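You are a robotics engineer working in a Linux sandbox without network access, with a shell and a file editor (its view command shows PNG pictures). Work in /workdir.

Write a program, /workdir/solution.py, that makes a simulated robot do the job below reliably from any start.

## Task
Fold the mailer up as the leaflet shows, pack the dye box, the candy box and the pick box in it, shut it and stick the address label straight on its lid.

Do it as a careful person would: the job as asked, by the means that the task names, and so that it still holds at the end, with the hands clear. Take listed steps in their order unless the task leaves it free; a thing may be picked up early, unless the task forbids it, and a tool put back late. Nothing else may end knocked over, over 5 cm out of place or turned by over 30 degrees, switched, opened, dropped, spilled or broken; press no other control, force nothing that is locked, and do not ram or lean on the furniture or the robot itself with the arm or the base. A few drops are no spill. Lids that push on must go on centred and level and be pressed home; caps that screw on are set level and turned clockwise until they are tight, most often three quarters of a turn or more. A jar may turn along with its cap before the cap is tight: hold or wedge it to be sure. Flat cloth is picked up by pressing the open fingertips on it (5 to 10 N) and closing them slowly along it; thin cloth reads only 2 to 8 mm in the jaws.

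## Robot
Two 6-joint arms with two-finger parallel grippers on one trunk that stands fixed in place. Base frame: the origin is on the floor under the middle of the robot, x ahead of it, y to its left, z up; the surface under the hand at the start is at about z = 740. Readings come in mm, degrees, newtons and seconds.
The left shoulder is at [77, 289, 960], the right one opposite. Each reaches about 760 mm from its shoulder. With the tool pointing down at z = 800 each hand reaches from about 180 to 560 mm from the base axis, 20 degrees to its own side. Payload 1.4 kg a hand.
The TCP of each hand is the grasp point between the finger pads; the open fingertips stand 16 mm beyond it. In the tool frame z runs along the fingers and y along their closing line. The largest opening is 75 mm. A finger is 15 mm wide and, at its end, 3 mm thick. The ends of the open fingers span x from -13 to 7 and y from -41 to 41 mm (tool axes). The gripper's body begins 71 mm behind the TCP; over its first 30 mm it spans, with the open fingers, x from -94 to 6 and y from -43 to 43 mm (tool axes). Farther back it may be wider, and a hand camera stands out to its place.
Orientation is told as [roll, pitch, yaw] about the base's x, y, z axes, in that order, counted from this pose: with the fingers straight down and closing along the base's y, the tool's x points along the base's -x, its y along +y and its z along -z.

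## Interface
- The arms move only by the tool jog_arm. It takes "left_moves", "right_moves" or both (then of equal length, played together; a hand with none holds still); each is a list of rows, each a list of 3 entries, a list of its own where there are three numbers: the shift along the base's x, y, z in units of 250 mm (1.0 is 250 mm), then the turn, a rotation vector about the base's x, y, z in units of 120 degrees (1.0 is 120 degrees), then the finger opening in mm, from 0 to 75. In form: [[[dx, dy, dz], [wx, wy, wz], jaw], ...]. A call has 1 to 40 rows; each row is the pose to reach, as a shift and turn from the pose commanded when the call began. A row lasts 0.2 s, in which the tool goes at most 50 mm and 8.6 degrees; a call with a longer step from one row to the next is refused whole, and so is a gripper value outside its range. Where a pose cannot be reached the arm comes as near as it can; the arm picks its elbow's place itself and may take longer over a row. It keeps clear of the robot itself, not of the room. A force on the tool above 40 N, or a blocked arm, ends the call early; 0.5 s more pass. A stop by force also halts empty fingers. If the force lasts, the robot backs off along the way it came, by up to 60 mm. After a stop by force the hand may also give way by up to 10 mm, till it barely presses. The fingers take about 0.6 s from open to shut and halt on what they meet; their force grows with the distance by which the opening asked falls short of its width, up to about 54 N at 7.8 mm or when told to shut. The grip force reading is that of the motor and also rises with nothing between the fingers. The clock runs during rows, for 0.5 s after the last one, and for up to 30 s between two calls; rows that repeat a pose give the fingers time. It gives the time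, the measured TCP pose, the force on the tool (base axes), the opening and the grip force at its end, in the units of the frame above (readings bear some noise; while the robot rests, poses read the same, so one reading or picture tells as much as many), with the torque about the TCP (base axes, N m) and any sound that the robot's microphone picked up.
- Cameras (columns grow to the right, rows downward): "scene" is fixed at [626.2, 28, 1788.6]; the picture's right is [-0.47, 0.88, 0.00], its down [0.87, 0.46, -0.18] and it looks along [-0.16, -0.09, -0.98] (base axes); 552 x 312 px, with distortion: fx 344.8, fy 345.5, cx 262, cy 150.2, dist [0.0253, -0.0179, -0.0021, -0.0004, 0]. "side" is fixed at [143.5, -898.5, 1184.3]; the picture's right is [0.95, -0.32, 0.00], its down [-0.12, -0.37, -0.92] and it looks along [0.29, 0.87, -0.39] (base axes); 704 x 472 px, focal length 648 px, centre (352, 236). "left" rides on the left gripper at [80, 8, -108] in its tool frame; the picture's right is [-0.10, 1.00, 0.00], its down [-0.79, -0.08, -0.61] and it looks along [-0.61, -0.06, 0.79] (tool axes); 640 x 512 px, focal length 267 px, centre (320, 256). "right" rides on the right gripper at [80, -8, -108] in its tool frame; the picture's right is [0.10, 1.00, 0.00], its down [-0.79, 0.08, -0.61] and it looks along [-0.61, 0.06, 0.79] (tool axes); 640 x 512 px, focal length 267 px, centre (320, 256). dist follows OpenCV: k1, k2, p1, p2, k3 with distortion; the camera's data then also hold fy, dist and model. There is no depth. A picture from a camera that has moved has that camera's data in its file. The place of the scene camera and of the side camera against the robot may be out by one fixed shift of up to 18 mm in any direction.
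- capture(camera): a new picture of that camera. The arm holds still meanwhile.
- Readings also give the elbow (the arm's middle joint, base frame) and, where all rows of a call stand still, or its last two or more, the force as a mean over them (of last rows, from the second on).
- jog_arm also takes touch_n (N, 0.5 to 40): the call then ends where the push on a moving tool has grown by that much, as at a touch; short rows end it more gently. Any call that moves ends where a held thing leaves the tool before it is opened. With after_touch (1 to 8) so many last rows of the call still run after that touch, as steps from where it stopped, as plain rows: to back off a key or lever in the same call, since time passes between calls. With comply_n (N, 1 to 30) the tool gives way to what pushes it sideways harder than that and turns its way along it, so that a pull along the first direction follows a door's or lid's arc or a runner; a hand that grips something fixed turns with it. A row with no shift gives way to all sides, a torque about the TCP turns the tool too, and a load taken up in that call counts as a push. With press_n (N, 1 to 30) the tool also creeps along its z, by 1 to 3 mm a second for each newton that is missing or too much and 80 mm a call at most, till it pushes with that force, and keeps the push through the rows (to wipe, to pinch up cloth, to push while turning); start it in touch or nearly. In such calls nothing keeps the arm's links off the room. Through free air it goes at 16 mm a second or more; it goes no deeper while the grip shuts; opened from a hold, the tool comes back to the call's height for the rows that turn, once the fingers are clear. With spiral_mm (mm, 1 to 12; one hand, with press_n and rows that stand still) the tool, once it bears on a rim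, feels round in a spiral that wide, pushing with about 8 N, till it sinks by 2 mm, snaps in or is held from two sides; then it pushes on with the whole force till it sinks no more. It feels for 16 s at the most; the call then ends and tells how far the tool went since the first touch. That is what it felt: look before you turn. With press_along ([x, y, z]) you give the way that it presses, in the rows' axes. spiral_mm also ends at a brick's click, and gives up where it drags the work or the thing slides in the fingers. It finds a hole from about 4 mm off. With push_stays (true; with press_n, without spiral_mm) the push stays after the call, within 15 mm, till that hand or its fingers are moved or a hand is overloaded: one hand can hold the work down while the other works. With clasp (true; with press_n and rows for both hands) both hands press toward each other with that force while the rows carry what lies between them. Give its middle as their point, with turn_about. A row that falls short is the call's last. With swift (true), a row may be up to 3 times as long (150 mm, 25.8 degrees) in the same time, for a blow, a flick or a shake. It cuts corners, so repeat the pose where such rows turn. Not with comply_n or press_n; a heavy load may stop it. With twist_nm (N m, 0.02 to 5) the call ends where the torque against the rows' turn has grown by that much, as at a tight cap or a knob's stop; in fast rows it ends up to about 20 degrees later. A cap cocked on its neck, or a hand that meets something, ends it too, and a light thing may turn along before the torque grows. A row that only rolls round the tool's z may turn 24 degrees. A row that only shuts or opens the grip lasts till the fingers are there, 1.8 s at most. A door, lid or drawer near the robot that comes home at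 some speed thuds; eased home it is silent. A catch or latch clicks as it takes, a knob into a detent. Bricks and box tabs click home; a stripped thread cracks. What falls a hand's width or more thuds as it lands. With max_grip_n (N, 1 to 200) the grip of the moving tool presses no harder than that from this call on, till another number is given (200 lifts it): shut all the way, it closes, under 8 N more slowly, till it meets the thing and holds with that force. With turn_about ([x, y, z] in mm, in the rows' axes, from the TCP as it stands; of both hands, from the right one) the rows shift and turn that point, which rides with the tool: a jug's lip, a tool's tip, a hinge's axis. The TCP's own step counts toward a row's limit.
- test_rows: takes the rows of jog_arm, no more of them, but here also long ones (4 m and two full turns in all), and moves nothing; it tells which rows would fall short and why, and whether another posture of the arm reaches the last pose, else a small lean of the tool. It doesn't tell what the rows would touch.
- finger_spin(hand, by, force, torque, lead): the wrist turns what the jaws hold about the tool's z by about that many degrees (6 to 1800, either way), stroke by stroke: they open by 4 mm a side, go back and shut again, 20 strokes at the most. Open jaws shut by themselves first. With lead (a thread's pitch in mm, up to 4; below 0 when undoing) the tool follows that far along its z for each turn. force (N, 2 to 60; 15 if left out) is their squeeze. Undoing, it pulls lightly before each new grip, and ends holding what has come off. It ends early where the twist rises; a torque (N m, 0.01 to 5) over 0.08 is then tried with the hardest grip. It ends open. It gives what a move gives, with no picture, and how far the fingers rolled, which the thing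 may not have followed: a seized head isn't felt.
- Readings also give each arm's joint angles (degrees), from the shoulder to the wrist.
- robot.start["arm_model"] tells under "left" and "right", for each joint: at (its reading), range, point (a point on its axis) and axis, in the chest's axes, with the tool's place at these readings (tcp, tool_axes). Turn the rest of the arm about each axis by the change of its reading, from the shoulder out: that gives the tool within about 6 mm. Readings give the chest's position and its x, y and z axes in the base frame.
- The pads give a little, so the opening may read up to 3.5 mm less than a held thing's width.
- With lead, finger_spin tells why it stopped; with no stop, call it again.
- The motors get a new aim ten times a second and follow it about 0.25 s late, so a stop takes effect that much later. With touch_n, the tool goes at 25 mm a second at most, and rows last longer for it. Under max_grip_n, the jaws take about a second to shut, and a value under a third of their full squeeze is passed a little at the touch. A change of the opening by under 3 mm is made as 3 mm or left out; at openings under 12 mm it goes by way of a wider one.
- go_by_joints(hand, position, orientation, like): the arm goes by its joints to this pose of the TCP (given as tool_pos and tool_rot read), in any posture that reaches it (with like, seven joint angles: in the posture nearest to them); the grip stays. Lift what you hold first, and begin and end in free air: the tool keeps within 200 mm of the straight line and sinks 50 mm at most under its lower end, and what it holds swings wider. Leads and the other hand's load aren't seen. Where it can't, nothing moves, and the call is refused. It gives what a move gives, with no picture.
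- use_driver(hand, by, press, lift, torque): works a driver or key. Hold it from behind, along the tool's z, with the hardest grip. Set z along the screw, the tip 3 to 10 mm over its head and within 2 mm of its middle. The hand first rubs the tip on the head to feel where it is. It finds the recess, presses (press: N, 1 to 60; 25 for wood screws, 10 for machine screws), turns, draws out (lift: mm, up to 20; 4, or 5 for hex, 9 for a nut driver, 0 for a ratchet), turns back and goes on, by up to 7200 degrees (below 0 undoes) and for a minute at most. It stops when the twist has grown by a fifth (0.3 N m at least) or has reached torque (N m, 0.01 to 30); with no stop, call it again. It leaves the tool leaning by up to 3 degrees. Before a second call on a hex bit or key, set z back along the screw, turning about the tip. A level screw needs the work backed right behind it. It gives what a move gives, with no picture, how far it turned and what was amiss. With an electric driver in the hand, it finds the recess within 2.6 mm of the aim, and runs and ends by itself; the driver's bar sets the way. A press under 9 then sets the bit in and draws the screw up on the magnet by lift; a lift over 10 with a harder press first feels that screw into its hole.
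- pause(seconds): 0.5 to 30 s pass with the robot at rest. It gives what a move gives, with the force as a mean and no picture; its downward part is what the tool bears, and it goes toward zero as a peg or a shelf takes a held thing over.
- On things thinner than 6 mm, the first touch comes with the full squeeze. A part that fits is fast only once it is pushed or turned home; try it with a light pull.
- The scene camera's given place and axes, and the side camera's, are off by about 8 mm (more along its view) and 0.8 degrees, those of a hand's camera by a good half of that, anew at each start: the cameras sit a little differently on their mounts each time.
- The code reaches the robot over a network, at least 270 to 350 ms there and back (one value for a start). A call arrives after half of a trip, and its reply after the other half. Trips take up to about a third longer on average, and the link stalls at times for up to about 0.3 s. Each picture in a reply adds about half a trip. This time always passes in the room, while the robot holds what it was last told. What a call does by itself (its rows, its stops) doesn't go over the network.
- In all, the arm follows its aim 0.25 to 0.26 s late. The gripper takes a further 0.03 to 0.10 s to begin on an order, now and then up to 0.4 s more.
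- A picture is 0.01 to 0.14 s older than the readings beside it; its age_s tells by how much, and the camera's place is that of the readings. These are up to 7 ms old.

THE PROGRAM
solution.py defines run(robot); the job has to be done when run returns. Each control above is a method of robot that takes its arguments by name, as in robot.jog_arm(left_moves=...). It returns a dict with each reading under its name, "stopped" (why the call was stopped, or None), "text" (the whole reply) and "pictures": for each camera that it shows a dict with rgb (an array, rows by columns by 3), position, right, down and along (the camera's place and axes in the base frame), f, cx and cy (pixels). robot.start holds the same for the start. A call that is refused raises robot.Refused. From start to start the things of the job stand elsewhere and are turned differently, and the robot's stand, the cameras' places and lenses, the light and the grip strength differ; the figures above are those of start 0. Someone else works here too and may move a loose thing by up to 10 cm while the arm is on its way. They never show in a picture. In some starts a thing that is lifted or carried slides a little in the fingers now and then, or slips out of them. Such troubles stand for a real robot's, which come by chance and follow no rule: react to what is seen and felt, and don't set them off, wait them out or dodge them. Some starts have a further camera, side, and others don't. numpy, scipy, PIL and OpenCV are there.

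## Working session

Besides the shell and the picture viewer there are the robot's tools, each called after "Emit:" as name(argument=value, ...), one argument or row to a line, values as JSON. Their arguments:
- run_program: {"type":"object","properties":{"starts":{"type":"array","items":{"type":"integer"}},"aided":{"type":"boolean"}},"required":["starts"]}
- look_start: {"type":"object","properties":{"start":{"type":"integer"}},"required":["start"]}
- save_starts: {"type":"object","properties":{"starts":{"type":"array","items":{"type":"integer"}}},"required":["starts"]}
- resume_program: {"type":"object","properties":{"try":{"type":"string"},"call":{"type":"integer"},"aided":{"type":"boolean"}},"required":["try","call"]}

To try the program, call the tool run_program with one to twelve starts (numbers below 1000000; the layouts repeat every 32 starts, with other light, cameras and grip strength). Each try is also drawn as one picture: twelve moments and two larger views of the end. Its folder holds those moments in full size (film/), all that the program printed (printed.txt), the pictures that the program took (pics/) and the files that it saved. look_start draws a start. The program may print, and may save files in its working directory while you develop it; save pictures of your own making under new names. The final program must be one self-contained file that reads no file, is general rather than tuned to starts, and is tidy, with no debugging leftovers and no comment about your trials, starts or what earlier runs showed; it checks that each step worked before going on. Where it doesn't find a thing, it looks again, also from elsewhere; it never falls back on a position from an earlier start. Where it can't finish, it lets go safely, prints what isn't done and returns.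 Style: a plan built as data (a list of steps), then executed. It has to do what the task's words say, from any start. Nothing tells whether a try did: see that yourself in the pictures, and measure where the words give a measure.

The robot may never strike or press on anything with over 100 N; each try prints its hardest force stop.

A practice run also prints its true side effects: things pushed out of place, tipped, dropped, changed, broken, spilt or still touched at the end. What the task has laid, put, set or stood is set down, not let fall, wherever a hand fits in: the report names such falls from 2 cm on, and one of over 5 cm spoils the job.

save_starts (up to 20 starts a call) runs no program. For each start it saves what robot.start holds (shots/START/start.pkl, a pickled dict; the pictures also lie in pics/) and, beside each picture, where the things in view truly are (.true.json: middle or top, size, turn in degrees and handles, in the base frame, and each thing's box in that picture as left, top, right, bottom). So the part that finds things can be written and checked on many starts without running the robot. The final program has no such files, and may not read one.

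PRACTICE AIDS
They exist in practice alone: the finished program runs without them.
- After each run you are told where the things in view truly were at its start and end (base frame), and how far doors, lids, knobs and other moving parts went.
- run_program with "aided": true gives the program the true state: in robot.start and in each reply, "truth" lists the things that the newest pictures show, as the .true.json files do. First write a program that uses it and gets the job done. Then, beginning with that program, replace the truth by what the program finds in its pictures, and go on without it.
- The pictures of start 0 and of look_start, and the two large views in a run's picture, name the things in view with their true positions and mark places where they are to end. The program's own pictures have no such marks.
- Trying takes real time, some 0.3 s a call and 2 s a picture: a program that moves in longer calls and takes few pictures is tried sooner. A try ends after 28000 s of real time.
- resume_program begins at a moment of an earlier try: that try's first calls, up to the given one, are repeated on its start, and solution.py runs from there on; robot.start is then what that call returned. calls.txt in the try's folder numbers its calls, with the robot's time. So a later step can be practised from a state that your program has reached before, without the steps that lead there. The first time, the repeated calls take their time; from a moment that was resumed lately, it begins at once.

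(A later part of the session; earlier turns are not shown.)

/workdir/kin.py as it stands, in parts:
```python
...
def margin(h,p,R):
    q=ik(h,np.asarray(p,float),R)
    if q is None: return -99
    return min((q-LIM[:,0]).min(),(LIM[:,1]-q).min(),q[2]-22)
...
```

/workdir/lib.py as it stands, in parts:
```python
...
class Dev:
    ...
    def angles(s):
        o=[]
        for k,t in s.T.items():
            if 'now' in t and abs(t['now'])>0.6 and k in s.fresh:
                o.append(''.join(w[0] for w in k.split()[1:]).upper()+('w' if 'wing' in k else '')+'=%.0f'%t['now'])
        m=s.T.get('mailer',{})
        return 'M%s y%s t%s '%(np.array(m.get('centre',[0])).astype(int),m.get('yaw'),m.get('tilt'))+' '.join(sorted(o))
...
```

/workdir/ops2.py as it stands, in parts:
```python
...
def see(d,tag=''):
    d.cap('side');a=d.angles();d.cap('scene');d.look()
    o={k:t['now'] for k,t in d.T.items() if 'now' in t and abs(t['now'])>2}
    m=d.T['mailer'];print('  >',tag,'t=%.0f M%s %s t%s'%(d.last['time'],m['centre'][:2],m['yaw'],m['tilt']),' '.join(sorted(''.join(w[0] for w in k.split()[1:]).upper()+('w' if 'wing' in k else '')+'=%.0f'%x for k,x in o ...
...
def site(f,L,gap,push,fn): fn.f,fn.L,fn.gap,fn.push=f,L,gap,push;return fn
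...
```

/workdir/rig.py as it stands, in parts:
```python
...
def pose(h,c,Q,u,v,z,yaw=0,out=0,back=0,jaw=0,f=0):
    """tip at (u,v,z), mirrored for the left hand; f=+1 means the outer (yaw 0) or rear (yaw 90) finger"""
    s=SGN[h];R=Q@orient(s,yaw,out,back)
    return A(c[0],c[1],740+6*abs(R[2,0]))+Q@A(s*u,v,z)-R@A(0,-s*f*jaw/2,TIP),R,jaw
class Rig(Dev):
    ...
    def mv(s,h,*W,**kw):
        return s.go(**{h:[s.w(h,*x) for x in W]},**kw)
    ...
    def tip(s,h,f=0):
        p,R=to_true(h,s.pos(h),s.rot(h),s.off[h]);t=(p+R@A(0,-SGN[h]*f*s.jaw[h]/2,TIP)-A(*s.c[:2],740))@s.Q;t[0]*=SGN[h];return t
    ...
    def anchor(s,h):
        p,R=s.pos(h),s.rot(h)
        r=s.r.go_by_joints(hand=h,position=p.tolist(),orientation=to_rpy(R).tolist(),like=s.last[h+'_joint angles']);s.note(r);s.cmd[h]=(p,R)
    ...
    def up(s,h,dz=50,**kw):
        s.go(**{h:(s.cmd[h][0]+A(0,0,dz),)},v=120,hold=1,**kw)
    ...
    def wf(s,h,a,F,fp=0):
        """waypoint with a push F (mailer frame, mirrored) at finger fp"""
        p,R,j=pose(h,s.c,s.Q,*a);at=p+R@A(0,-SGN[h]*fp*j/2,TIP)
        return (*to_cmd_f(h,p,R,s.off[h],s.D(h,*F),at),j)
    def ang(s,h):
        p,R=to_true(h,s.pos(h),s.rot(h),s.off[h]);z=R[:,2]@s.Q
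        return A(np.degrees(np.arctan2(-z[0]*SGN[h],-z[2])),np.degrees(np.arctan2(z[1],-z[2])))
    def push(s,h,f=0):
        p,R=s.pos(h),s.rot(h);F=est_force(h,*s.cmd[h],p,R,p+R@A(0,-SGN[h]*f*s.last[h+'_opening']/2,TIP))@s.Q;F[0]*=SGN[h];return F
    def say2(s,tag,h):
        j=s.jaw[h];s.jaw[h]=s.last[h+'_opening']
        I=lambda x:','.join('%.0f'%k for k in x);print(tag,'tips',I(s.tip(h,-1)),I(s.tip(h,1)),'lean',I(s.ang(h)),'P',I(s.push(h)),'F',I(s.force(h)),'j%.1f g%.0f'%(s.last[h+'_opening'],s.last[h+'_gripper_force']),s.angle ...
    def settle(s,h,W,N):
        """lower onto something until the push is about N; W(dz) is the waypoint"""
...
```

```bash
cd /workdir; cat rig.py ops.py ops2.py; cat solution.py
```

```text
"""aided development rig: poses in the mailer frame"""
from kin import *
TIP=16.
SGN={'right':1,'left':-1}
BASE_R=np.array([[0,-1,0],[-1,0,0],[0,0,-1.]]).T
def orient(s,yaw=0,out=0,back=0): return rv([back,s*out,0])@Rz(s*yaw)@BASE_R
def pose(h,c,Q,u,v,z,yaw=0,out=0,back=0,jaw=0,f=0):
    """tip at (u,v,z), mirrored for the left hand; f=+1 means the outer (yaw 0) or rear (yaw 90) finger"""
    s=SGN[h];R=Q@orient(s,yaw,out,back)
    return A(c[0],c[1],740+6*abs(R[2,0]))+Q@A(s*u,v,z)-R@A(0,-s*f*jaw/2,TIP),R,jaw
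class Rig(Dev):
    off=OFF28
    def look(s): s.c,s.Q=s.M()
    def w(s,h,*a,**k):
        p,R,j=pose(h,s.c,s.Q,*a,**k);return (*to_cmd(h,p,R,s.off[h]),j)
    def mv(s,h,*W,**kw):
        return s.go(**{h:[s.w(h,*x) for x in W]},**kw)
    def D(s,h,u,v,z): return s.Q@A(SGN[h]*u,v,z)
    def tip(s,h,f=0):
        p,R=to_true(h,s.pos(h),s.rot(h),s.off[h]);t=(p+R@A(0,-SGN[h]*f*s.jaw[h]/2,TIP)-A(*s.c[:2],740))@s.Q;t[0]*=SGN[h];return t
    def rel(s,h,d,**kw): return s.go(**{h:(s.cmd[h][0]+d,)},**kw)
    def touch(s,h,depth=35):
        s.resync(h);return s.rel(h,A(0,0,-depth),touch_n=4)
    def land(s,h,u,v,*o,z=0,f=0):
        for dz in(-6,-11):
            s.mv(h,(u,v,z+dz,*o),v=30,hold=1);z0=s.tip(h,f)[2]
            if z0-z-dz>2.5: break
        return z0
    def wv(s,h,x,y,z,yaw,jaw):
        R=Rz(yaw)@R0;return (*to_cmd(h,A(x,y,740+z+TIP),R,s.off[h]),jaw)
    def anchor(s,h):
        p,R=s.pos(h),s.rot(h)
        r=s.r.go_by_joints(hand=h,position=p.tolist(),orientation=to_rpy(R).tolist(),like=s.last[h+'_joint angles']);s.note(r);s.cmd[h]=(p,R)
    def hold(s,h,u,v,*o,n=14):
        s.mv(h,(u,v,60,*o),(u,v,14,*o),hold=1);z0=s.land(h,u,v,*o,z=3);s.mv(h,(u,v,z0-n/2,*o),v=30)
    def up(s,h,dz=50,**kw):
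        s.go(**{h:(s.cmd[h][0]+A(0,0,dz),)},v=120,hold=1,**kw)
    def say(s,tag,h=None,f=0):
        print(tag,'t=%.0f'%s.last['time'],*(['tip',s.tip(h,f).round().astype(int),'F',s.force(h).round().astype(int),'j%.1f'%s.last[h+'_opening']] if h else []),s.angles())
    def wf(s,h,a,F,fp=0):
        """waypoint with a push F (mailer frame, mirrored) at finger fp"""
        p,R,j=pose(h,s.c,s.Q,*a);at=p+R@A(0,-SGN[h]*fp*j/2,TIP)
        return (*to_cmd_f(h,p,R,s.off[h],s.D(h,*F),at),j)
    def ang(s,h):
        p,R=to_true(h,s.pos(h),s.rot(h),s.off[h]);z=R[:,2]@s.Q
        return A(np.degrees(np.arctan2(-z[0]*SGN[h],-z[2])),np.degrees(np.arctan2(z[1],-z[2])))
    def push(s,h,f=0):
        p,R=s.pos(h),s.rot(h);F=est_force(h,*s.cmd[h],p,R,p+R@A(0,-SGN[h]*f*s.last[h+'_opening']/2,TIP))@s.Q;F[0]*=SGN[h];return F
    def say2(s,tag,h):
        j=s.jaw[h];s.jaw[h]=s.last[h+'_opening']
        I=lambda x:','.join('%.0f'%k for k in x);print(tag,'tips',I(s.tip(h,-1)),I(s.tip(h,1)),'lean',I(s.ang(h)),'P',I(s.push(h)),'F',I(s.force(h)),'j%.1f g%.0f'%(s.last[h+'_opening'],s.last[h+'_gripper_force']),s.angles());s.jaw[h]=j
    def settle(s,h,W,N):
        """lower onto something until the push is about N; W(dz) is the waypoint"""
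        dz=3.
        for k in range(4):
            s.go(**{h:W(dz)},v=30,hold=1);P=-s.push(h)[2]-3
            if abs(P-N)<3: break
            dz+=np.clip((P-N)/4,-3,3)
        return dz
from rig import *
rad=np.radians
def cs(a): return A(np.cos(rad(a)),np.sin(rad(a)))
def other(h): return 'left' if h=='right' else 'right'
def drag(d,h,goal,yaw=-90):
    for k in range(3):
        d.look();e=A(*goal,0)-A(*d.c[:2],0)
        if np.linalg.norm(e)<8: break
        d.hold(h,20,30,0,0,0,70,n=8);d.rel(h,e*(1+12/np.linalg.norm(e)),v=40,hold=2);d.say('drag',h);d.up(h,30)
    d.look()
def lift(d,h,at,L,top,o,I=20):
    """at(r,z) gives the tip place r out from the hinge; the edge is carried up by friction"""
    d.mv(h,(*at(L+10,60),*o),(*at(L+10,14),*o),hold=2);z0=d.land(h,*at(L+10,0)[:2],*o)
    d.mv(h,(*at(L+10,z0),*o),(*at(L+2-I,z0-.5),*o),v=25,hold=2);d.say(' edge',h)
    d.mv(h,*[(*at(L*cs(a)[0]+2-I*cs(a*.7)[0],z0+L*cs(a)[1]),*o) for a in np.linspace(0,top,8)],v=25,hold=1);d.say(' top',h)
    d.mv(h,(*at(L*cs(top)[0]+8,L*cs(top)[1]+4),*o),(*at(L+18,L*cs(top)[1]),*o),v=80);d.say(' free')
def push(d,h,at,L,top,o,z=8):
    r=L-13;a0=np.degrees(np.arcsin(z/r))
    d.mv(h,(*at(L+18,z+25),*o),(*at(L+12,z),*o),hold=1)
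    d.mv(h,*[(*at(*(r*cs(a)+A(0,1.4))),*o) for a in np.arange(a0,top+1,(top-a0)/10)],v=40,hold=3);d.say(' over',h)
    d.mv(h,*[(*at(*((r+k)*cs(a))),*o) for a,k in((min(top-30,100),8),(min(top-45,70),20),(min(top-45,60),45))],v=80);d.say(' rest')
def hold_base(d,h,v=38): d.hold(h,122,v,0,-1.5,0,70,n=16);d.say('hold',h)
def front_lift(d):
    d.mv('right',(160,-100,160,60));d.mv('left',(60,45,150,90,20))
    d.hold('left',-15,45,90,20,0,0,n=18);d.cap('side');d.look()
    lift(d,'right',lambda r,z:(30,-59-r,z),69.5,70,lambda a:(90,8,a/3),I=22)
    d.mv('right',(100,-130,130,90));d.up('left',100)
def front_over(d):
    h='right';o=(90,15,0,0,0)
    d.mv(h,(88,-135,80,*o),(88,-135,25,*o),hold=1)
    d.mv(h,*[(88,v,z,*o) for v,z in((-118,28),(-103,38),(-80,46),(-60,48),(-40,46),(-19,32))],v=50,hold=4);d.say('front over',h,-1)
    d.mv(h,(88,-45,55,*o),(88,-85,60,*o),(88,-90,110,*o),v=80,hold=1);d.say('front rest')
def front_ear(d,h):
    W=[(100+r*np.cos(rad(a)),-63+r*np.sin(rad(a)),z,y) for a,r,z,y in((-50,55,42,-30),(-10,38,42,-30),(30,36,42,-20),(60,36,42,-10),(90,36,42,0),(120,36,42,15),(140,36,42,30))]
    d.mv(h,(*W[0][:2],110,W[0][3]),W[0]);d.mv(h,*W[1:],v=50,hold=3);d.say('ear over',h)
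    d.mv(h,W[4],W[3],(*W[3][:2],110,0),v=80,hold=1);d.say('ear rest')
def side_lift(d,h):
    d.mv(h,(256,0,110));lift(d,h,lambda r,z:(173.3+r,0,z),74,80,lambda a:(0,a/5,0),I=18)
def move_box(d,h,name,to):
    t=d.T[name];x,y,_=t['centre'];mid=-SGN[h]*-45;yaw=(t['yaw']-mid+90)%180-90+mid
    d.go(**{h:[d.wv(h,x,y,80,yaw,74),d.wv(h,x,y,25,yaw,74)]},hold=1);d.go(**{h:d.wv(h,x,y,4,yaw,74)},v=60,hold=1)
    d.go(**{h:(None,None,0)},hold=3,max_grip_n=20);d.say('grip',h)
    d.go(**{h:[d.wv(h,x,y,50,yaw,0),d.wv(h,*to[:2],50,to[2],0)]});d.go(**{h:d.wv(h,*to[:2],3,to[2],0)},v=50,hold=1)
    d.go(**{h:(None,None,74)},hold=2,max_grip_n=200);d.up(h,80);print(d.T[name])
def ear_lift(d,h,sv,top=100):
    at=lambda r,z:(100+r,sv*88,z);b=-8*(sv<0)
    d.mv(h,(165,sv*88,110));lift(d,h,at,53.5,52,(0,0,b));push(d,h,at,53.5,top,(0,25,b))
def ear_raise(d,h,sv,top,ear=62,r=45,n=30):
    """pinch the standing ear and swing its wall up"""
    e=rad(ear);u=100+n*np.cos(e);nn=n*np.sin(e);lean=90-ear
    P=lambda a,j:(u,sv*(59+r*cs(a)[0]-nn*cs(a)[1]),1.4+r*cs(a)[1]+nn*cs(a)[0],0,lean,(-8-.3*a) if sv<0 else .5*a,j)
    p=P(0,44);d.mv(h,(u+25,p[1],100,*p[3:]),(u+12,*p[1:]),hold=1);d.say(' around',h)
    d.mv(h,P(0,0),v=20,hold=4,max_grip_n=8);d.say(' pinched',h)
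    d.mv(h,*[P(a,0) for a in np.linspace(0,top,8)],v=30,hold=2);d.say(' raised',h)
    return P(top,0)
def front_stroke(d,h,u,top,out=0,N=20,b=3,g=14):
    d.mv(h,(u,-130,60,90,out,b,75,-1),(u,-130,12,90,out,b,75,-1),hold=1)
    def W(v0,a,N,fp,j=75,jj=75,dz=0):
        p,R,_=d.wf(h,(u,v0,2.8+dz,90,out,-a,jj,1),(0,0,-N),fp);return p,R,j
    dz=d.settle(h,lambda dz:W(-54,-b,N,0,dz=dz-1),N)-1
    d.go(**{h:W(-56,-b,N,0,55,70,dz)},hold=5,max_grip_n=g);d.say2('squeezed',h)
    d.go(**{h:[W(-56,a,N,1,55,70,dz) for a in np.linspace(-b,top,9)]},w=20,hold=1);d.say2('turned',h)
    d.go(**{h:[W(-56,a,N*.6,1,55,70,dz) for a in np.linspace(top,top*.4,4)]},w=30,hold=0)
    d.go(**{h:W(-56,top*.4,N*.5,1,75,75,dz)},hold=2,max_grip_n=200);d.up(h,40);d.cap('side');d.look();print(d.angles())
def front_fork(d,h,u,a0,out=0,b=2,last=-30):
    depth=69.5*cs(a0)[1]
    def P(a,b):
        al=rad(max(0,90-a-b));j=depth*np.tan(al)+2.8/np.cos(al)
        return A(-59,1.4)+69.5*A(-cs(a)[0],cs(a)[1])+depth*A(cs(b)[1],-cs(b)[0])-1.4*cs(b),min(j,69)
    def W(a,b,N=0,jaw=0,dz=0):
        E,j=P(a,b);p,R,_=d.wf(h,(u,E[0]+4,E[1]+dz,90,out*np.clip((a-90)/(-last),0,1),b,j,-1),(0,0,-N),1);return p,R,jaw
    d.mv(h,(u,-129,70,90,0,b,75,-1),(u,-129,15,90,0,b,75,-1),hold=1)
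    dz=d.settle(h,lambda dz:W(a0,b,6,75,dz),6);d.say2('around',h)
    d.go(**{h:W(a0,b,6,0,dz)},hold=4,max_grip_n=30);d.say2('fork',h)
    a1=a0
    for a in np.linspace(a0,90-b,5)[1:]:
        d.go(**{h:[W(x,b,3) for x in np.linspace(a1,a,4)[1:]]},v=30,hold=1);d.say2('fork %d'%a,h);a1=a
    d.go(**{h:W(90-b,b,3)},hold=3,max_grip_n=200);d.say2('firm',h)
    for a in(105,90-last):
        d.go(**{h:[W(a-8,98-a,3),W(a,90-a,3)]},v=30,w=20,hold=1);d.say2('twist %d'%a,h)
from rig import *
from ops import drag,move_box,cs,rad,other
def see(d,tag=''):
    d.cap('side');a=d.angles();d.cap('scene');d.look()
    o={k:t['now'] for k,t in d.T.items() if 'now' in t and abs(t['now'])>2}
    m=d.T['mailer'];print('  >',tag,'t=%.0f M%s %s t%s'%(d.last['time'],m['centre'][:2],m['yaw'],m['tilt']),' '.join(sorted(''.join(w[0] for w in k.split()[1:]).upper()+('w' if 'wing' in k else '')+'=%.0f'%x for k,x in o.items())))
def now(d,k): return d.T['mailer '+k]['now']
def stroke(d,h,at,top,N=20,g=11,tilts=(3,4.2,1.8,5)):
    """at(r,z,a) gives pose arguments (u,v,z,yaw,out,back) of the pressing finger r out from its hinge, turned by a; at.f is that finger"""
    def W(r,a,N,fp,j=75,jj=75,z=2.8):
        p,R,_=d.wf(h,(*at(r,z,a),jj,at.f),np.array(at.push)*N*.25*(fp>0)+A(0,0,-N),fp*at.f);return p,R,j
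    r0=at.L-75+at.gap;r1=r0+2;jj=70
    for b in tilts:
        d.go(**{h:[W(r0,-b,0,0,z=60),W(r0,-b,0,0,z=16)]},hold=1)
        z=1.8+d.settle(h,lambda dz:W(r0,-b,N,0,z=1.8+dz),N)
        d.go(**{h:W(r1,-b,N,0,55,jj,z)},hold=5,max_grip_n=g);d.say2('squeezed',h)
        d.go(**{h:[W(r1,a,N,1,55,jj,z) for a in np.linspace(-b,top,9)]},w=20,hold=1);d.say2('turned',h)
        ok=d.last[h+'_opening']>58 and d.last[h+'_gripper_force']>4
        d.go(**{h:[W(r1,a,N*.6,1,55,jj,z) for a in np.linspace(top,top*.4,4)]},w=30)
        d.go(**{h:W(r1,top*.4,N*.4,1,75,75,z)},hold=2,max_grip_n=200)
        d.go(**{h:(d.cmd[h][0]-50*d.cmd[h][1][:,2],)},v=120,hold=1);see(d)
        if ok: return True
def site(f,L,gap,push,fn): fn.f,fn.L,fn.gap,fn.push=f,L,gap,push;return fn
FRONT=site(1,69.5,.5,(0,1,0),lambda r,z,a:(75,-59-r,z,90,8,-a))
BACK=site(-1,66.5,4.5,(0,-1,0),lambda r,z,a:(117,59+r,z,90,8,a))
SIDE_=site(-1,74,2,(-1,0,0),lambda r,z,a:(173.3+r,0,z,0,-a,0))
def front_twist(d,h,u=75,out=20,top=50,xc=340):
    def W(v,z,b,j,N=0,dv=0,jc=None):
        p,R,_=d.wf(h,(u,v+dv,z,90,out,b,max(j,3),1),(0,0,-N),1);return p,R,j if jc is None else jc
    d.go(**{h:[W(-54,70,2,75),W(-54,18,2,75)]},hold=1)
    z=3+d.settle(h,lambda dz:W(-54,3+dz,2,75,4),4);d.say2('around',h)
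    d.go(**{h:W(-59,z+1,2,62,4,jc=0)},v=30,hold=4,max_grip_n=12);d.say2('touch',h)
    d.go(**{h:[W(-61,z+6,1,45,4,jc=0),W(-63,z+14,0,25,4,jc=0),W(-59,z+16,0,3,2,jc=0)]},v=12,hold=2,max_grip_n=28);d.say2('forked',h)
    d.go(**{h:W(-58,z+5,0,0,2)},v=15,hold=1,max_grip_n=12);d.say2('seated',h)
    d.go(**{h:W(-58,z+7,0,0,0)},hold=2,max_grip_n=200)
    dv=min(0,xc-d.c[0]);d.go(**{h:W(-58,z+7,0,0,0,dv)},v=50);r=z+4
    H=lambda a:W(-59+r*cs(a)[1]+1.4*cs(a)[0],3+r*cs(a)[0],-a,0,0,dv)
    d.go(**{h:[H(a) for a in np.linspace(0,top,7)]},w=20,hold=2);d.say2('twisted',h);d.cap('side');print(d.angles())
    d.go(**{h:[H(a) for a in np.linspace(top,-8,7)]},w=30);d.go(**{h:W(-60,z+7,8,0,0)},v=50,hold=1)
    d.go(**{h:W(-47,z+8,4,30)},hold=3);d.up(h,90);see(d)
def hold(d,h,u=62,v=-10,N=18,o=(0,0,0,70)):
    W=lambda z,N:d.wf(h,(u,v,z,*o,0),(0,0,-N),0)
    d.go(**{h:[W(110,0),W(16,0)]},hold=1);d.settle(h,lambda dz:W(2+dz,N),N);d.cap('side');d.look()
def sweep(d,h,W,v=40,hold=3): d.mv(h,*W,v=v,hold=hold)
def back_ear(d,h):
    from ops import lift
    at=lambda r,z:(100+r,88,z);b=8
    d.mv(h,(165,88,110,0,0,b));lift(d,h,at,53.5,52,(0,0,b));d.cap('side');d.look()
    r=40;P=lambda a,r,out:(100+r*cs(a)[0],88,1.4+r*cs(a)[1],0,out,b+4)
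    d.mv(h,(175,88,30,0,28,b),(168,88,5,0,28,b),hold=1)
    d.mv(h,*[P(a,r,28-a/10) for a in np.arange(10,151,14)],v=40,hold=3);d.say2('over',h)
    d.mv(h,P(110,48,15),P(75,60,15),P(70,110,5),v=80);see(d)
import sys; sys.path.insert(0,'/workdir')
from ops2 import *
def run(robot):
    d=Rig(robot);see(d);d.anchor('right');d.anchor('left')
    d.mv('right',(165,60,130));hold(d,'left',55,20);back_ear(d,'right')
    d.mv('left',(60,20,100),(165,60,130));hold(d,'right',55,20);back_ear(d,'left')
    d.mv('left',(230,0,150));h='right';d.mv(h,(55,20,100),(75,-60,130,90));see(d)
    for k in range(2): stroke(d,h,FRONT,33)
    front_twist(d,h)
```

```bash
cd /workdir; ls start0/pics v | head -80; cat vis.py chk.py geo.py calfit.py rect.py
```

```text
start0/pics:
000_left.json
000_left.png
000_right.json
000_right.png
000_scene.json
000_scene.png
000_side.json
000_side.png

v:
blank.png
fits.pkl
l.png
m.png
m1.png
m2.png
t.py
from rect import *
from scipy.ndimage import map_coordinates
def mirror(p): return [(-u,v) for u,v in p[::-1]]
def sym(p): return p+mirror(p)
def flipv(p): return [(u,-v) for u,v in p[::-1]]
EAR=[(100,61.5),(149.5,61.5),(153.5,65.5),(153.5,110.5),(129,124),(100,126.5)]
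WING=[(92.5,131.5),(104.6,133.6),(114.7,138.6),(124.8,146.1),(134.9,156.2),(152.8,180.8),(152.8,214.5),(92.5,236.3)]
# name: parent, hinge point, hinge axis, outline (anticlockwise)
PANELS={'base':(None,(0,0),(1,0),sym([(103.3,-59),(103.3,59)])),
 'front':('base',(0,-59),(-1,0),[(0,-118.2),(7.3,-121.2),(10.3,-128.5),(100,-128.5),(100,-59),(-100,-59),(-100,-128.5),(-10.3,-128.5),(-7.3,-121.2)]),
 'back':('base',(0,59),(1,0),sym([(100,59),(100,129.2)])),
 'lid':('back',(0,129.2),(1,0),sym([(92.5,129.2),(92.5,243.6)])),
 'flap':('lid',(0,243.6),(1,0),sym([(88.7,243.6),(88.7,287),(86,296),(79,303.5),(70,306.6)]))}
for s,n in((1,'R'),(-1,'L')):
    f=(lambda p:p) if s>0 else mirror
    for k,par,u,poly in(('outer','base',103.3,[(103.3,-59.2),(173.3,-59.2),(173.3,59.2),(103.3,59.2)]),('top','outer'+n,173.3,[(173.3,-56),(180.1,-55.7),(180.1,55.7),(173.3,56)]),
        ('inner','top'+n,180.1,[(180.1,-55.7),(247.3,-53),(247.3,53),(180.1,55.7)]),('bear','back',100,EAR),('fear','front',100,flipv(EAR)),('wing','lid',92.5,WING)):
        PANELS[k+n]=(par,(s*u,0),(0,-s),f(poly))
TRUE={'front':'front wall','back':'back wall','lid':'lid','flap':'tuck flap'}
for n,w in(('R','right'),('L','left')):
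    for k,t in(('outer','outer wall'),('top','wall top'),('inner','inner wall'),('bear','back ear'),('fear','front ear'),('wing','lid wing')): TRUE[k+n]=w+' '+t
def frames(ang):
    F={}
    for k,(par,h,a,_) in PANELS.items():
        if par is None: F[k]=(np.eye(3),np.zeros(3));continue
        R,t=F[par];h=A(*h,0);r=rv(A(*a,0)*ang.get(k,0.));F[k]=(R@r,t+R@(h-r@h))
    return F
def inside(poly,P):
    poly=np.asarray(poly);a=poly;b=np.roll(poly,-1,0);x=P[:,0,None];y=P[:,1,None]
    with np.errstate(all='ignore'):
        return (((a[:,1]>y)!=(b[:,1]>y))&(x<(b[:,0]-a[:,0])*(y-a[:,1])/(b[:,1]-a[:,1])+a[:,0])).sum(1)%2==1
def edge_samples(step=5):
    S={}
    for k,(_,_,_,poly) in PANELS.items():
        p=np.array(poly,float);o=[]
        for a,b in zip(p,np.roll(p,-1,0)):
            L=np.linalg.norm(b-a);n=max(1,int(L/step));t=(b-a)/L
            for i in range(n): o.append([*(a+(b-a)*(i+.5)/n),*t])
        S[k]=np.array(o)
    return S
SAMPLES=edge_samples()
def covered(F,eye,X,skip=None):
    """is there card on the ray from eye through X (mailer frame)"""
    hit=np.zeros(len(X),bool);D=X-eye
    for k,(R,t) in F.items():
        e=(eye-t)@R;d=D@R
        with np.errstate(all='ignore'): s=-e[2]/d[:,2]
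        hit|=(s>0)&inside(PANELS[k][3],e[:2]+s[:,None]*d[:,:2])
    return hit
def redness(rgb):
    f=rgb.astype(np.float32);return f[...,0]-1.7*f[...,1]
def moved(p,x,pivot):
    """camera p after a turn x[3:] (degrees) about pivot and a shift x[:3]"""
    r=rv(x[3:]);q=dict(p);q['position']=pivot+r@(p['position']-pivot)+x[:3]
    for k in('right','down','along'): q[k]=r@p[k]
    return q
def silhouette(p,c,Q,ang,gap=4):
    F=frames(ang);eye=(p['position']-c)@Q;X=[];T=[];N=[];K=[];Lc=[]
    for k,(R,t) in F.items():
        s=SAMPLES[k];z=np.zeros((len(s),1));x=np.hstack([s[:,:2],z]);tg=np.hstack([s[:,2:],z])@R.T;w=x@R.T+t
        n=np.cross(tg,w-eye);n/=np.linalg.norm(n,axis=1)[:,None]
        n*=np.sign((n*(np.hstack([s[:,3:],-s[:,2:3],z])@R.T)).sum(1))[:,None]
        x[:,2]=1.4*np.sign(n@R[:,2])
        X.append(x@R.T+t);T.append(tg);N.append(n);K+=[k]*len(s);Lc.append(x)
    X,T,N,Lc=map(np.vstack,(X,T,N,Lc));K=np.array(K)
    ok=~covered(F,eye,X+N*1.)&~covered(F,eye,X+N*gap)&((X@Q.T+c-p['position'])@p['along']>40)
    return X[ok],N[ok],K[ok],Lc[ok]
def search(p,red,Xw,Nw,reach):
    a=project(p,Xw);n=project(p,Xw+Nw)-a;sc=np.linalg.norm(n,axis=1);n/=sc[:,None]
    ts=np.arange(-reach-3,reach+3.01,.5);pts=a[:,None]+n[:,None]*ts[None,:,None]
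    v=map_coordinates(red,[pts[...,1],pts[...,0]],order=1,cval=np.nan)
    g=map_coordinates(p['rgb'][...,1],[pts[...,1],pts[...,0]],order=1,output=np.float32)
    r=v+1.7*g
    i=np.arange(6,len(ts)-7)
    good=(v[:,i]>0)&(v[:,i+1]<=0)&(v[:,i-5]>.12*r[:,i-5]+4)&(v[:,i+6]<-.1*r[:,i+6]-4)&(r[:,i+6]>.5*r[:,i-5])
    cost=np.where(good,np.abs(ts[i]),1e9);j=cost.argmin(1);k=np.arange(len(a));ok=cost[k,j]<1e8;j=i[j]
    with np.errstate(all='ignore'): t=ts[j]+.5*v[k,j]/(v[k,j]-v[k,j+1])
    return ok,a+n*t[:,None],n
def fit_camera(p,c,Q,ang={},reaches=(25,14,8,4,3,2),prior=(15,15,15,5,5,5)):
    red=cv2.GaussianBlur(redness(p['rgb']),(0,0),.7);x=np.zeros(6);pv=p['position'];W=np.diag(1/np.array(prior,float)**2)
    for reach in reaches:
        q=moved(p,x,pv);X,N,K,_=silhouette(q,c,Q,ang);Xw=X@Q.T+c
        ok,m,n=search(q,red,Xw,N@Q.T,reach);Xw,m,n=Xw[ok],m[ok],n[ok]
        res=lambda x:((project(moved(p,x,pv),Xw)-m)*n).sum(1)
        for it in range(4):
            r=res(x);J=np.array([(res(x+e*.01)-r)/.01 for e in np.eye(6)]).T
            s=max(.6,reach/4);w=1/(1+(r/s)**2)/s**2/4
            H=J.T@(J*w[:,None]);x=x-np.linalg.solve(H+W,J.T@(w*r)+W@x)
    return moved(p,x,pv),x,H,res(x),m
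def draw(p,c,Q,ang={},im=None,col=(255,255,0),s=1):
    im=cv2.resize(p['rgb'][...,::-1],None,fx=s,fy=s,interpolation=cv2.INTER_CUBIC) if im is None else im
    for k,(R,t) in frames(ang).items():
        P=np.array([[*a,1.4] for a in PANELS[k][3]])@R.T+t;W=P@Q.T+c
        if ((W-p['position'])@p['along']).min()>10: cv2.polylines(im,[(((project(p,W)+.5)*s-.5)*16).astype(np.int32)],True,col,1,cv2.LINE_AA,4)
    return im
if __name__=='__main__':
    L=pickle.load(open('runs/006_start28/log.pkl','rb'));c,Q=A(398,-48,741.4),Rz(-91);O=[]
    for l in L:
        p=l['pic'];t0=time.time();q,x,H,r,m=fit_camera(p,c,Q);h=l['cam']
        s=''
        if h in HANDS:
            t=np.array(l['read'][h+'_tool_pos'])+16*rpy(l['read'][h+'_tool_rot'])[:,2];s=p['position']+rv(x[3:])@(t-p['position'])+x[:3]-t
            O.append((h,l['read'],p,q,x,H))
        print(h,x,len(r),'%.2f'%np.median(abs(r)),'tip',s,joints(l['read'],h).round() if h in HANDS else '')
    print(time.time()-t0);pickle.dump(O,open('v/fits.pkl','wb'))
from geo import *
from rig import pose
def P(h,c,*a,Q=Rz(-90)): return pose(h,c,Q,*a)
def parts(h,c,*a,Q=Rz(-90)):
    p,R,j=pose(h,c,Q,*a);return arm_parts(h,p,R,j)
def chk(c,L=None,R=None,ang={},lim=6,Q=Rz(-90),skip=()):
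    c=A(c[0],c[1],741.4);o=[];M=mailer_parts(c,Q,ang);M={k:v for k,v in M.items() if k not in skip};G={}
    for h,a in(('left',L),('right',R)):
        if a is None: continue
        p,Rr,j=pose(h,c,Q,*a);G[h]=arm_parts(h,p,Rr,j)
        o.append('%s m%d %s %s'%(h[0],margin(h,p,Rr),clear(G[h],M,lim),clear({k:v for k,v in G[h].items() if k not in('upper',)},robot_parts(),25,2) or ''))
    if len(G)==2:o.append('gap %s'%clear(G['left'],G['right'],200,1))
    return ' | '.join(o)
"""offline clearance checker and drawing (development only)"""
from vis import *
from scipy.spatial import ConvexHull
import itertools
def box(x,y,z): return np.array(list(itertools.product(x,y,z)),float)
SEC=[(16,-5.5,2),(-6,-29,5.5),(-28,-56,14),(-44,-94,23),(-55,-94,24.5)]
def grip_parts(jaw):
    o={}
    for s in(1,-1):
        for i,(a,b) in enumerate(zip(SEC,SEC[1:])):
            o['f%d%+d'%(i,s)]=np.vstack([box((x,6.5),(s*jaw/2,s*(jaw/2+t)),(z,)) for z,x,t in(a,b)])
    o['body']=box((-94,7),(-43,43),(-53,-81))
    c=np.radians(np.arange(0,360,45))
    o['motor']=np.array([(-44+30*np.cos(a),30*np.sin(a),z) for a in c for z in(-81,-205)])
    o['stick']=box((-15,80),(-6,6),(-119,-131));o['cam']=box((76,108),(-20,20),(-106,-140))
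    return o
def capsule(a,b,r):
    d=(b-a)/np.linalg.norm(b-a);e=np.cross(d,[.3,.5,.8]);e/=np.linalg.norm(e);f=np.cross(d,e)
    c=np.radians(np.arange(0,360,45))
    return np.array([p+r*(np.cos(t)*e+np.sin(t)*f) for t in c for p in(a,b)]+[a-d*r*.7,b+d*r*.7])
def arm_parts(h,p,R,jaw):
    o={k:v@R.T+p for k,v in grip_parts(jaw).items()};q=ik(h,p,R)
    if q is not None:
        _,_,P,Ax=fk(h,q,True)
        o['upper']=capsule(P[1],P[2],48);o['fore']=capsule(P[2],P[3],38);o['wrist']=capsule(P[3],P[4],38)
    return o
def mailer_parts(c,Q,ang):
    o={}
    for k,(R,t) in frames(ang).items():
        o[k]=(np.array([(*a,z) for a in PANELS[k][3] for z in(-1.4,1.4)])@R.T+t)@Q.T+c
    return o
def gap(a,b):
    """distance between convex point sets, negative when they overlap"""
    ca,cb=a.mean(0),b.mean(0);far=np.linalg.norm(ca-cb)-np.linalg.norm(a-ca,axis=1).max()-np.linalg.norm(b-cb,axis=1).max()
    if far>110: return far
    E=ConvexHull((a[:,None]-b[None]).reshape(-1,3),qhull_options='QJ').equations
    return E[:,3].max()
def clear(Aa,Bb,lim=10,n=4):
    o=sorted((round(gap(a,b)),k,l) for k,a in Aa.items() for l,b in Bb.items())
    seen=set();r=[]
    for g,k,l in o:
        if g<lim and l not in seen: seen.add(l);r.append('%s/%s %d'%(k,l,g))
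    return r[:n]
def view(groups,c,az,el,s=1.,size=(460,420),z0=60):
    im=np.full((size[1],size[0],3),235,np.uint8)
    al=A(np.cos(np.radians(el))*np.cos(np.radians(az)),np.cos(np.radians(el))*np.sin(np.radians(az)),-np.sin(np.radians(el)))
    r=A(np.sin(np.radians(az)),-np.cos(np.radians(az)),0);dn=np.cross(al,r);zb=np.full(size[::-1],1e9)
    Y,X=np.mgrid[:size[1],:size[0]]
    for col,parts in groups:
        for k,P in parts.items():
            W=(P-c-A(0,0,z0))@np.array([r,dn,al]).T*s+A(size[0]/2,size[1]/2,0);H=ConvexHull(W,qhull_options='QJ')
            for tri,e in zip(H.simplices,H.equations):
                if e[2]>-.02: continue
                m=np.zeros(size[::-1],np.uint8);cv2.fillConvexPoly(m,W[tri,:2].round().astype(np.int32),1)
                i=np.nonzero(m);z=-(e[0]*i[1]+e[1]*i[0]+e[3])/e[2];ok=z<zb[i];i=(i[0][ok],i[1][ok]);zb[i]=z[ok]
                im[i]=np.array(col)*(.6+.4*abs(e[:3]@A(.35,.55,.75)))
    return im
def robot_parts():
    o={'slab':box((-200,166),(-450,450),(795,855))}
    for s in(1,-1): o['col%+d'%s]=capsule(A(60,300*s,860),A(70,300*s,960),50)
    return o
from vis import *
from scipy.optimize import least_squares
O=pickle.load(open('v/fits.pkl','rb'))
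def gtorque(h,q):
    p,R,P,Ax=fk(h,q,True)
    ms=[(1.2,(P[1]+P[2])/2,2),(1.0,(P[2]+P[3])/2,3),(.45,(P[3]+P[4])/2,4),(.4,P[4],5),(.7,P[4]+80*R[:,2],6)]
    return np.array([sum(np.cross(c-P[i],A(0,0,-9.81*m))@Ax[i] for m,c,n in ms if i<n)/1000 for i in range(6)])
for h in HANDS:
  D=[o for o in O if o[0]==h][:9]
  for mode in(0,1,2):
    def res(z,show=False):
        out=[z[:3]/8,z[3:6]/.5,z[6:12]/2,z[12:15]/.3]
        for _,rd,p,q,x,H in D:
            t=np.array(rd[h+'_tool_pos']);R=rpy(rd[h+'_tool_rot']);q0=ik(h,t,R)
            dq=z[6:12]*(mode>0)
            if mode>1: dq=dq+np.r_[0,z[12:15],0,0]*gtorque(h,q0)
            t1,R1=fk(h,q0+dq)
            pos=t1+R1@(R.T@(p['position']-t)+z[:3]);Rc=R1@rv(z[3:6])@R.T
            e=np.r_[pos-p['position'],logR(Rc)]-x
            C=np.linalg.inv(H)+np.diag([.5,.5,.5,.1,.1,.1])**2
            out.append(np.linalg.cholesky(np.linalg.inv(C)).T@e)
            if show: print('    ',e,np.sqrt(np.diag(C)))
        return np.concatenate(out)
    r=least_squares(res,np.zeros(15));np.set_printoptions(precision=2)
    print(h,mode,'%.1f'%r.cost,r.x[:3],r.x[3:6],r.x[6:12],r.x[12:]);np.set_printoptions(precision=1)
  res(r.x,True)
from kin import *
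import cv2
def camR(p): return np.array([p['right'],p['down'],p['along']],float)
def project(p,X):
    c=(np.asarray(X,float)-p['position'])@camR(p).T
    x=c[...,0]/c[...,2];y=c[...,1]/c[...,2]
    if 'dist' in p:
        k1,k2,p1,p2,k3=p['dist'][:5];r=x*x+y*y;g=1+r*(k1+r*(k2+r*k3))
        x,y=x*g+2*p1*x*y+p2*(r+2*x*x),y*g+p1*(r+2*y*y)+2*p2*x*y
    return np.stack([p['f']*x+p['cx'],p.get('fy',p['f'])*y+p['cy']],-1)
def rectify(p,c,Q,u=(-280,280),v=(-160,340),s=1.,z=743):
    U,V=np.meshgrid(np.arange(u[0],u[1],1/s),np.arange(v[1],v[0],-1/s))
    X=np.stack([U,V,0*U],-1)@Q.T+[c[0],c[1],z]
    m=project(p,X).astype(np.float32)
    m[((X-p['position'])@p['along'])<=0]=-9
    return cv2.remap(p['rgb'][...,::-1],m[...,0],m[...,1],cv2.INTER_CUBIC)
if __name__=='__main__':
    from montage import montage
    L=pickle.load(open('runs/006_start28/log.pkl','rb'))
    ims=[rectify(l['pic'],A(398,-48,741),Rz(-91),s=.55) for l in L[:24]]
    montage(ims,6,'v/m.png')
```

View /workdir/start0/pics/000_side.png

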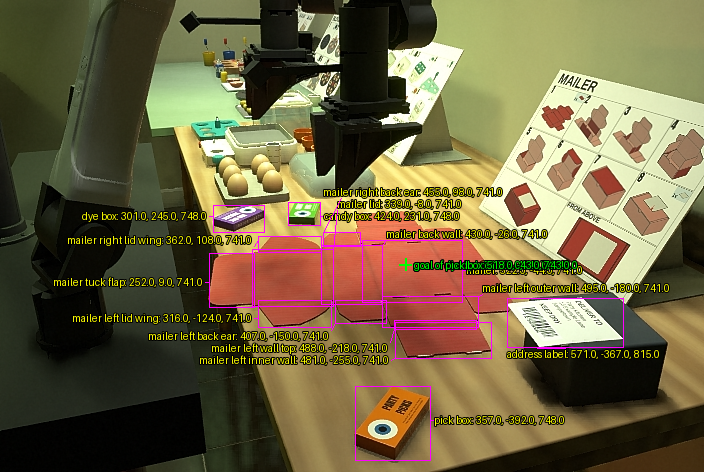

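```bash
cd /workdir; cat > v/t.py <<'E'
import sys; sys.path.insert(0,'/workdir')
from rig import *
def maxlean(x,y,yaw,out):
    Q=Rz(yaw);c=A(x,y,0)
    for a in range(0,80):
        p,R,j=pose('right',c,Q,0,0,3,90,out,-a,20,1)
        if margin('right',p,R)<0: return a
    return a
for yaw in(-90,-105,-120):
  for out in(0,12,25):
    print('yaw',yaw,'out',out,' | '.join(' '.join('%2d'%maxlean(x,y,yaw,out) for y in(0,-75,-150,-225)) for x in(256,300,345)))
print('side/ear twist: range of out lean')
for x in(315,360,405,450,495):
    o=[]
    for y in(-100,-175,-250):
      for b in (0,15):
        ok=[a for a in range(-85,86,5) if margin('right',*pose('right',A(x,y,0),Rz(-90),0,0,10,0,a,b,0)[:2])>0]
        o.append('%d..%d'%(ok[0],ok[-1]) if ok else '-')
    print(x,o)
E
python v/t.py
```

```text
yaw -90 out 0 45 52 57 61 | 37 45 50 53 | 29 37 42 46
yaw -90 out 12 52 57 60 62 | 45 50 52 54 | 37 42 45 46
yaw -90 out 25 58 59 60 61 | 51 53 53 53 | 43 46 46 46
yaw -105 out 0 54 59 62 63 | 45 51 54 55 | 34 42 46 47
yaw -105 out 12 63 65 65 65 | 55 57 58 57 | 46 49 50 50
yaw -105 out 25 68 68 67 65 | 62 61 60 58 | 54 55 53 51
yaw -120 out 0 67 68 68 67 | 58 60 60 59 | 46 51 52 51
yaw -120 out 12 75 73 72 70 | 68 67 65 63 | 59 59 58 55
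yaw -120 out 25 78 76 74 71 | 74 71 68 64 | 68 65 62 58
side/ear twist: range of out lean
315 ['-45..85', '-50..80', '-55..85', '-65..85', '-70..80', '-75..85']
360 ['-40..85', '-50..80', '-55..85', '-60..85', '-65..80', '-70..80']
405 ['-35..85', '-45..85', '-45..80', '-60..85', '-60..75', '-70..80']
450 ['-25..85', '-40..85', '-40..80', '-55..85', '-55..70', '-65..80']
495 ['-5..85', '-30..85', '-25..75', '-45..85', '-40..65', '-60..80']
```

```bash
cd /workdir; cat > ops3.py <<'E'
from ops2 import *
DOWN=[0,0,-1]
def ratchet(d,h,u=75,out=8,top=45,N=20,g=11,n=7,b=3):
    def W(a,j,N=0,fp=1,jc=None,z=2.8,v=-56):
        p,R,_=d.wf(h,(u,v,z,90,out,-a,j,1),(0,N*.25*(fp>0),-N),fp);return p,R,j if jc is None else jc
    d.go(**{h:[W(-b,75,z=60,v=-54),W(-b,75,z=16,v=-54)]},hold=1)
    z=1.8+d.settle(h,lambda dz:W(-b,75,N,0,z=1.8+dz,v=-54),N)
    j=70
    for k in range(n):
        d.go(**{h:W(-b,j,N,0 if k==0 else 1,55 if k==0 else 0,z)},hold=6,max_grip_n=g);j=d.last[h+'_opening']
        d.go(**{h:W(-b,j,N,0 if k==0 else 1,55 if k==0 else 0,z)},hold=2);j=d.last[h+'_opening'];d.say2('sq',h)
        if j<30: break
        jc=55 if k==0 else 0
        d.go(**{h:[W(a,j,N,1,jc,z) for a in np.linspace(-b,top,9)]},w=20,hold=1);d.cap('side');d.say2('tu',h)
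        j=d.last[h+'_opening']
        if j<30: break
        d.go(**{h:[W(a,j,N*.6,1,jc,z) for a in np.linspace(top,top*.5,4)]},w=30)
        d.go(**{h:[W(top*.5,75,N*.5,1,75,z)]*3+[W(a,75,N*.5,1,75,z) for a in np.linspace(top*.5,-b,4)]},w=30,hold=1,max_grip_n=200)
        d.cap('side');print(d.angles());j=65
E
cat > solution.py <<'E'
import sys; sys.path.insert(0,'/workdir')
from ops3 import *
def run(robot):
    d=Rig(robot);see(d);d.anchor('right');d.anchor('left')
    d.mv('left',(230,0,150));h='right';d.mv(h,(75,-60,130,90));see(d)
    ratchet(d,h,top=40)
E
```

```text
(no output)
```

Emit:
resume_program(
  try="036_start28",
  call=28,
  aided=true,
)

```text
start 28: the program ran to its end; ended at 138 s after 43 calls; force stops 0; side effects: pk box is still touched; pk box front is still touched; picture: runs/052_start28/film.png
truly, at the start (base frame, mm): mailer middle [398.0, -48.0, 741.0], turned -91.0 degrees; dye box middle [297.0, 176.0, 748.0], turned -103.0 degrees; mailer inside top [402.0, -48.0, 743.0], turned -91.0 degrees; candy box middle [419.0, 259.0, 748.0], turned -114.0 degrees; pick box middle [312.0, -389.0, 748.0], turned 175.0 degrees; address label middle [557.0, -285.0, 815.0], turned -121.0 degrees; mailer left front ear middle [308.0, 79.0, 741.0], turned to -0.0 degrees (shut 90.0, open 0.0); mailer right front ear middle [303.0, -173.0, 741.0], turned to -0.0 degrees (shut 90.0, open 0.0); mailer right outer wall middle [396.0, -187.0, 741.0], turned to -0.0 degrees (shut 90.0, open 0.0); mailer right wall top middle [395.0, -225.0, 741.0], turned to 0.0 degrees (shut 90.0, open 0.0); mailer left wall top middle [401.0, 128.0, 741.0], turned to 0.0 degrees (shut 90.0, open 0.0); mailer left outer wall middle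 [400.0, 90.0, 741.0], turned to -0.0 degrees (shut 90.0, open 0.0); mailer right inner wall middle [395.0, -263.0, 741.0], turned to 0.0 degrees (shut 90.0, open 0.0); mailer left inner wall middle [402.0, 166.0, 741.0], turned to 0.0 degrees (shut 90.0, open 0.0); mailer right back ear middle [489.0, -176.0, 741.0], turned to 0.0 degrees (shut 90.0, open 0.0); mailer front wall middle [304.0, -47.0, 741.0], turned to 0.0 degrees (shut 90.0, open 0.0)
truly, at the end (base frame, mm): mailer middle [388.0, -2.0, 745.0], turned -90.0 degrees; dye box middle [284.0, 262.0, 748.0], turned -90.0 degrees; mailer inside top [392.0, -2.0, 747.0], turned -90.0 degrees; candy box middle [512.0, 267.0, 748.0], turned -1.0 degrees; pick box middle [312.0, -389.0, 748.0], turned 175.0 degrees; address label middle [557.0, -285.0, 815.0], turned -121.0 degrees; mailer right front ear middle [346.0, -130.0, 770.0], turned to -2.2 degrees (shut 90.0, open 0.0); mailer right outer wall middle [388.0, -141.0, 741.0], turned to 2.1 degrees (shut 90.0, open 0.0); mailer front wall middle [347.0, -3.0, 775.0], turned to 122.1 degrees (shut 90.0, open 0.0); mailer right wall top middle [388.0, -179.0, 742.0], turned to 0.3 degrees (shut 90.0, open 0.0); mailer right inner wall middle [388.0, -217.0, 742.0], turned to 0.0 degrees (shut 90.0, open 0.0); mailer right back ear middle [480.0, -129.0, 742.0], turned to 2.0 degrees (shut 90.0, open 0.0); mailer left inner wall middle [388.0, 212.0, 753.0], turned to -0.0 degrees (shut 90.0, open 0.0); mailer left wall top middle [388.0, 174.0, 751.0], turned to -0.0 degrees (shut 90.0, open 0.0); mailer back wall middle [482.0, -2.0, 745.0], turned to 0.0 degrees (shut 90.0, open 0.0); mailer left front ear middle [347.0, 123.0, 778.0], turned to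 0.0 degrees (shut 90.0, open 0.0)
truly, parts that move: mailer left front ear turns from 90 (shut) to 0 (open) degrees: -0 at the start, -0 to -0 on the way, 0 at the end; mailer right front ear turns from 90 (shut) to 0 (open) degrees: -0 at the start, -2.2 to -0 on the way, -2.2 at the end; mailer right outer wall turns from 90 (shut) to 0 (open) degrees: -0 at the start, -0 to 2.1 on the way, 2.1 at the end; mailer right wall top turns from 90 (shut) to 0 (open) degrees: 0 at the start, -0.1 to 0.3 on the way, 0.3 at the end; mailer left wall top turns from 90 (shut) to 0 (open) degrees: 0 at the start, 0 to 0 on the way, -0 at the end; mailer left outer wall turns from 90 (shut) to 0 (open) degrees: -0 at the start, -0 to 0.1 on the way, 0 at the end; mailer right inner wall turns from 90 (shut) to 0 (open) degrees: 0 at the start, -0.1 to 0 on the way, 0 at the end; mailer left inner wall turns from 90 (shut) to 0 (open) degrees: 0 at the start, 0 to 0 on the way, -0 at the end
  >  t=55 M[392.0, -4.0] -92.0 t0 
  >  t=63 M[392.0, -4.0] -92.0 t0 
sq tips 82,-131,0 83,-64,2 lean 6,2 P -3,3,-22 F -5,-1,20 j67.0 g8 M[391  -5 742] y-92.0 t0 
   ! stopped in row 18 (right hand): the held thing left the tool; the commanded pose is now th []
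tu tips 89,-102,39 86,-57,3 lean 5,-38 P 0,0,0 F 5,2,3 j57.4 g0 M[399  -5 742] y-92.0 t0 FW=10
M[400  -5 742] y-92.0 t0 FW=10
sq tips 83,-127,-1 84,-63,2 lean 6,2 P -3,4,-19 F -6,3,29 j64.4 g11 M[396  -6 744] y-93.0 t3 FW=5 ROW=1
tu tips 88,-107,44 87,-58,3 lean 6,-40 P -4,6,-16 F -7,-1,11 j64.4 g10 M[398  -7 742] y-94.0 t0 FW=45
M[395  -6 742] y-92.0 t0 FW=16 RBE=1
sq tips 84,-125,-1 85,-61,2 lean 6,2 P -4,4,-19 F -7,0,28 j64.1 g14 M[394  -6 742] y-92.0 t0 FW=14 RBE=1
tu tips 88,-106,42 87,-57,2 lean 5,-40 P -5,6,-16 F -7,-2,11 j63.2 g9 M[397  -7 742] y-93.0 t0 FW=56
M[395  -6 742] y-92.0 t0 FW=27 RBE=1
sq tips 84,-128,-1 85,-65,1 lean 6,2 P -4,4,-19 F -4,0,30 j63.2 g7 M[389  -7 742] y-93.0 t0 FW=24 RBE=1
tu tips 89,-103,40 88,-61,6 lean 5,-40 P -5,6,-16 F -5,-1,14 j53.9 g7 M[395  -8 741] y-94.0 t0 FW=70 RBE=1
M[397  -7 742] y-93.0 t0 FW=35 RBE=1 ROW=1
sq tips 84,-125,-0 84,-63,2 lean 6,2 P -4,4,-20 F -4,2,26 j62.1 g8 M[393  -8 742] y-94.0 t0 FW=34 RBE=1
tu tips 86,-62,5 86,-60,3 lean 5,-35 P -3,1,-3 F -4,-2,4 j2.3 g53 M[388  -2 745] y-90.0 t2 FW=122 RBE=2 RFE=-2 ROW=2
```

```bash
cd /workdir; cat > ops3.py <<'E'
from ops2 import *
def brief(d,tag,h):
    d.cap('side');j=d.jaw[h];d.jaw[h]=d.last[h+'_opening'];I=lambda x:','.join('%.0f'%k for k in x)
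    print(tag,I(d.tip(h,-1)),I(d.tip(h,1)),'L',I(d.ang(h)),'P',I(d.push(h)),'j%.1f'%d.last[h+'_opening'],d.angles());d.jaw[h]=j
FRONT=site(1,69.5,.5,(0,1,0),lambda r,z,a:(75,-59-r,z,90,8,-a))
EAR=site(-1,53.5,5,(-1,0,0),lambda r,z,a:(100+r,80,z,0,-a,12))
SIDE_=site(-1,67.2,3,(-1,0,0),lambda r,z,a:(180.1+r,0,z,0,-a,0))
def ratchet(d,h,at,top=40,last=50,N=20,g=11,n=8,tilts=(3,4.2,1.8,5.4,.6)):
    J=min(75,at.L+12);r0=at.L-J+at.gap;r1=min(r0+2,-3)
    def W(a,j,N=0,fp=1,jc=None,z=2.8,r=r1):
        p,R,_=d.wf(h,(*at(r,z,a),j,at.f),np.array(at.push)*N*.25*(fp>0)+A(0,0,-N),fp*at.f);return p,R,j if jc is None else jc
    go=lambda W,**k:d.go(**{h:W},**k);jaw=lambda:d.last[h+'_opening']
    for b in tilts:
        go([W(-b,J,z=70,r=r0),W(-b,J,z=16,r=r0)],hold=1)
        z=1.8+d.settle(h,lambda dz:W(-b,J,N,0,z=1.8+dz,r=r0),N)
        j=at.L-r1-2;go(W(-b,j,N,0,at.L-15,z),hold=6,max_grip_n=g);brief(d,'sq',h)
        if jaw()>at.L-8:
            go([W(a,j,N,1,at.L-15,z) for a in np.linspace(-b,top,9)],w=20,hold=1);brief(d,'tu',h)
            if jaw()>at.L-10: break
        go((None,None,J),hold=2,max_grip_n=200);d.up(h,40);see(d)
    else: return
    for k in range(n):
        go([W(a,j,N*.6,1,d.jaw[h],z) for a in np.linspace(top,top*.5,4)],w=30)
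        go([W(top*.5,J,N*.5,1,J,z)]*3+[W(a,J,N*.5,1,J,z) for a in np.linspace(top*.5,-2,4)],w=30,hold=1,max_grip_n=200)
        j=at.L-5;go(W(-2,j,N,1,0,z),hold=7,max_grip_n=g);brief(d,'sq',h);j=jaw()
        if j<at.L*.6: break
        go([W(a,j,N,1,0,z) for a in np.linspace(-2,top,9)],w=20,hold=1);brief(d,'tu',h);j=jaw()
        if j<at.L*.6: break
    go(W(0,3,4,1,0,z+1,-1.4),hold=4,max_grip_n=200);brief(d,'pinch',h)
    go([W(a,3,6,1,0,z+1+a/30,-1.4) for a in np.linspace(0,last,9)],w=20,hold=2);brief(d,'twist',h)
    go([W(a,3,2,1,0,z+2,-1.4) for a in np.linspace(last,-10,5)],w=40)
    go(W(-10,24,0,1,24,z+5,-10),hold=3);go(W(-10,24,0,1,24,z+90,5));see(d)
E
cat > solution.py <<'E'
import sys; sys.path.insert(0,'/workdir')
from ops3 import *
def run(robot):
    d=Rig(robot);see(d);d.anchor('right');d.anchor('left')
    d.mv('left',(230,0,150));h='right';d.mv(h,(75,-60,130,90));see(d)
    ratchet(d,h,FRONT,last=45)
    d.mv(h,(100,0,130,45),(130,80,110,0,0,12));ratchet(d,h,EAR,top=35,last=35,N=14,g=7)
    d.mv(h,(200,0,130));ratchet(d,h,SIDE_,top=45,last=50,N=16,g=9)
E
```

```text
(no output)
```

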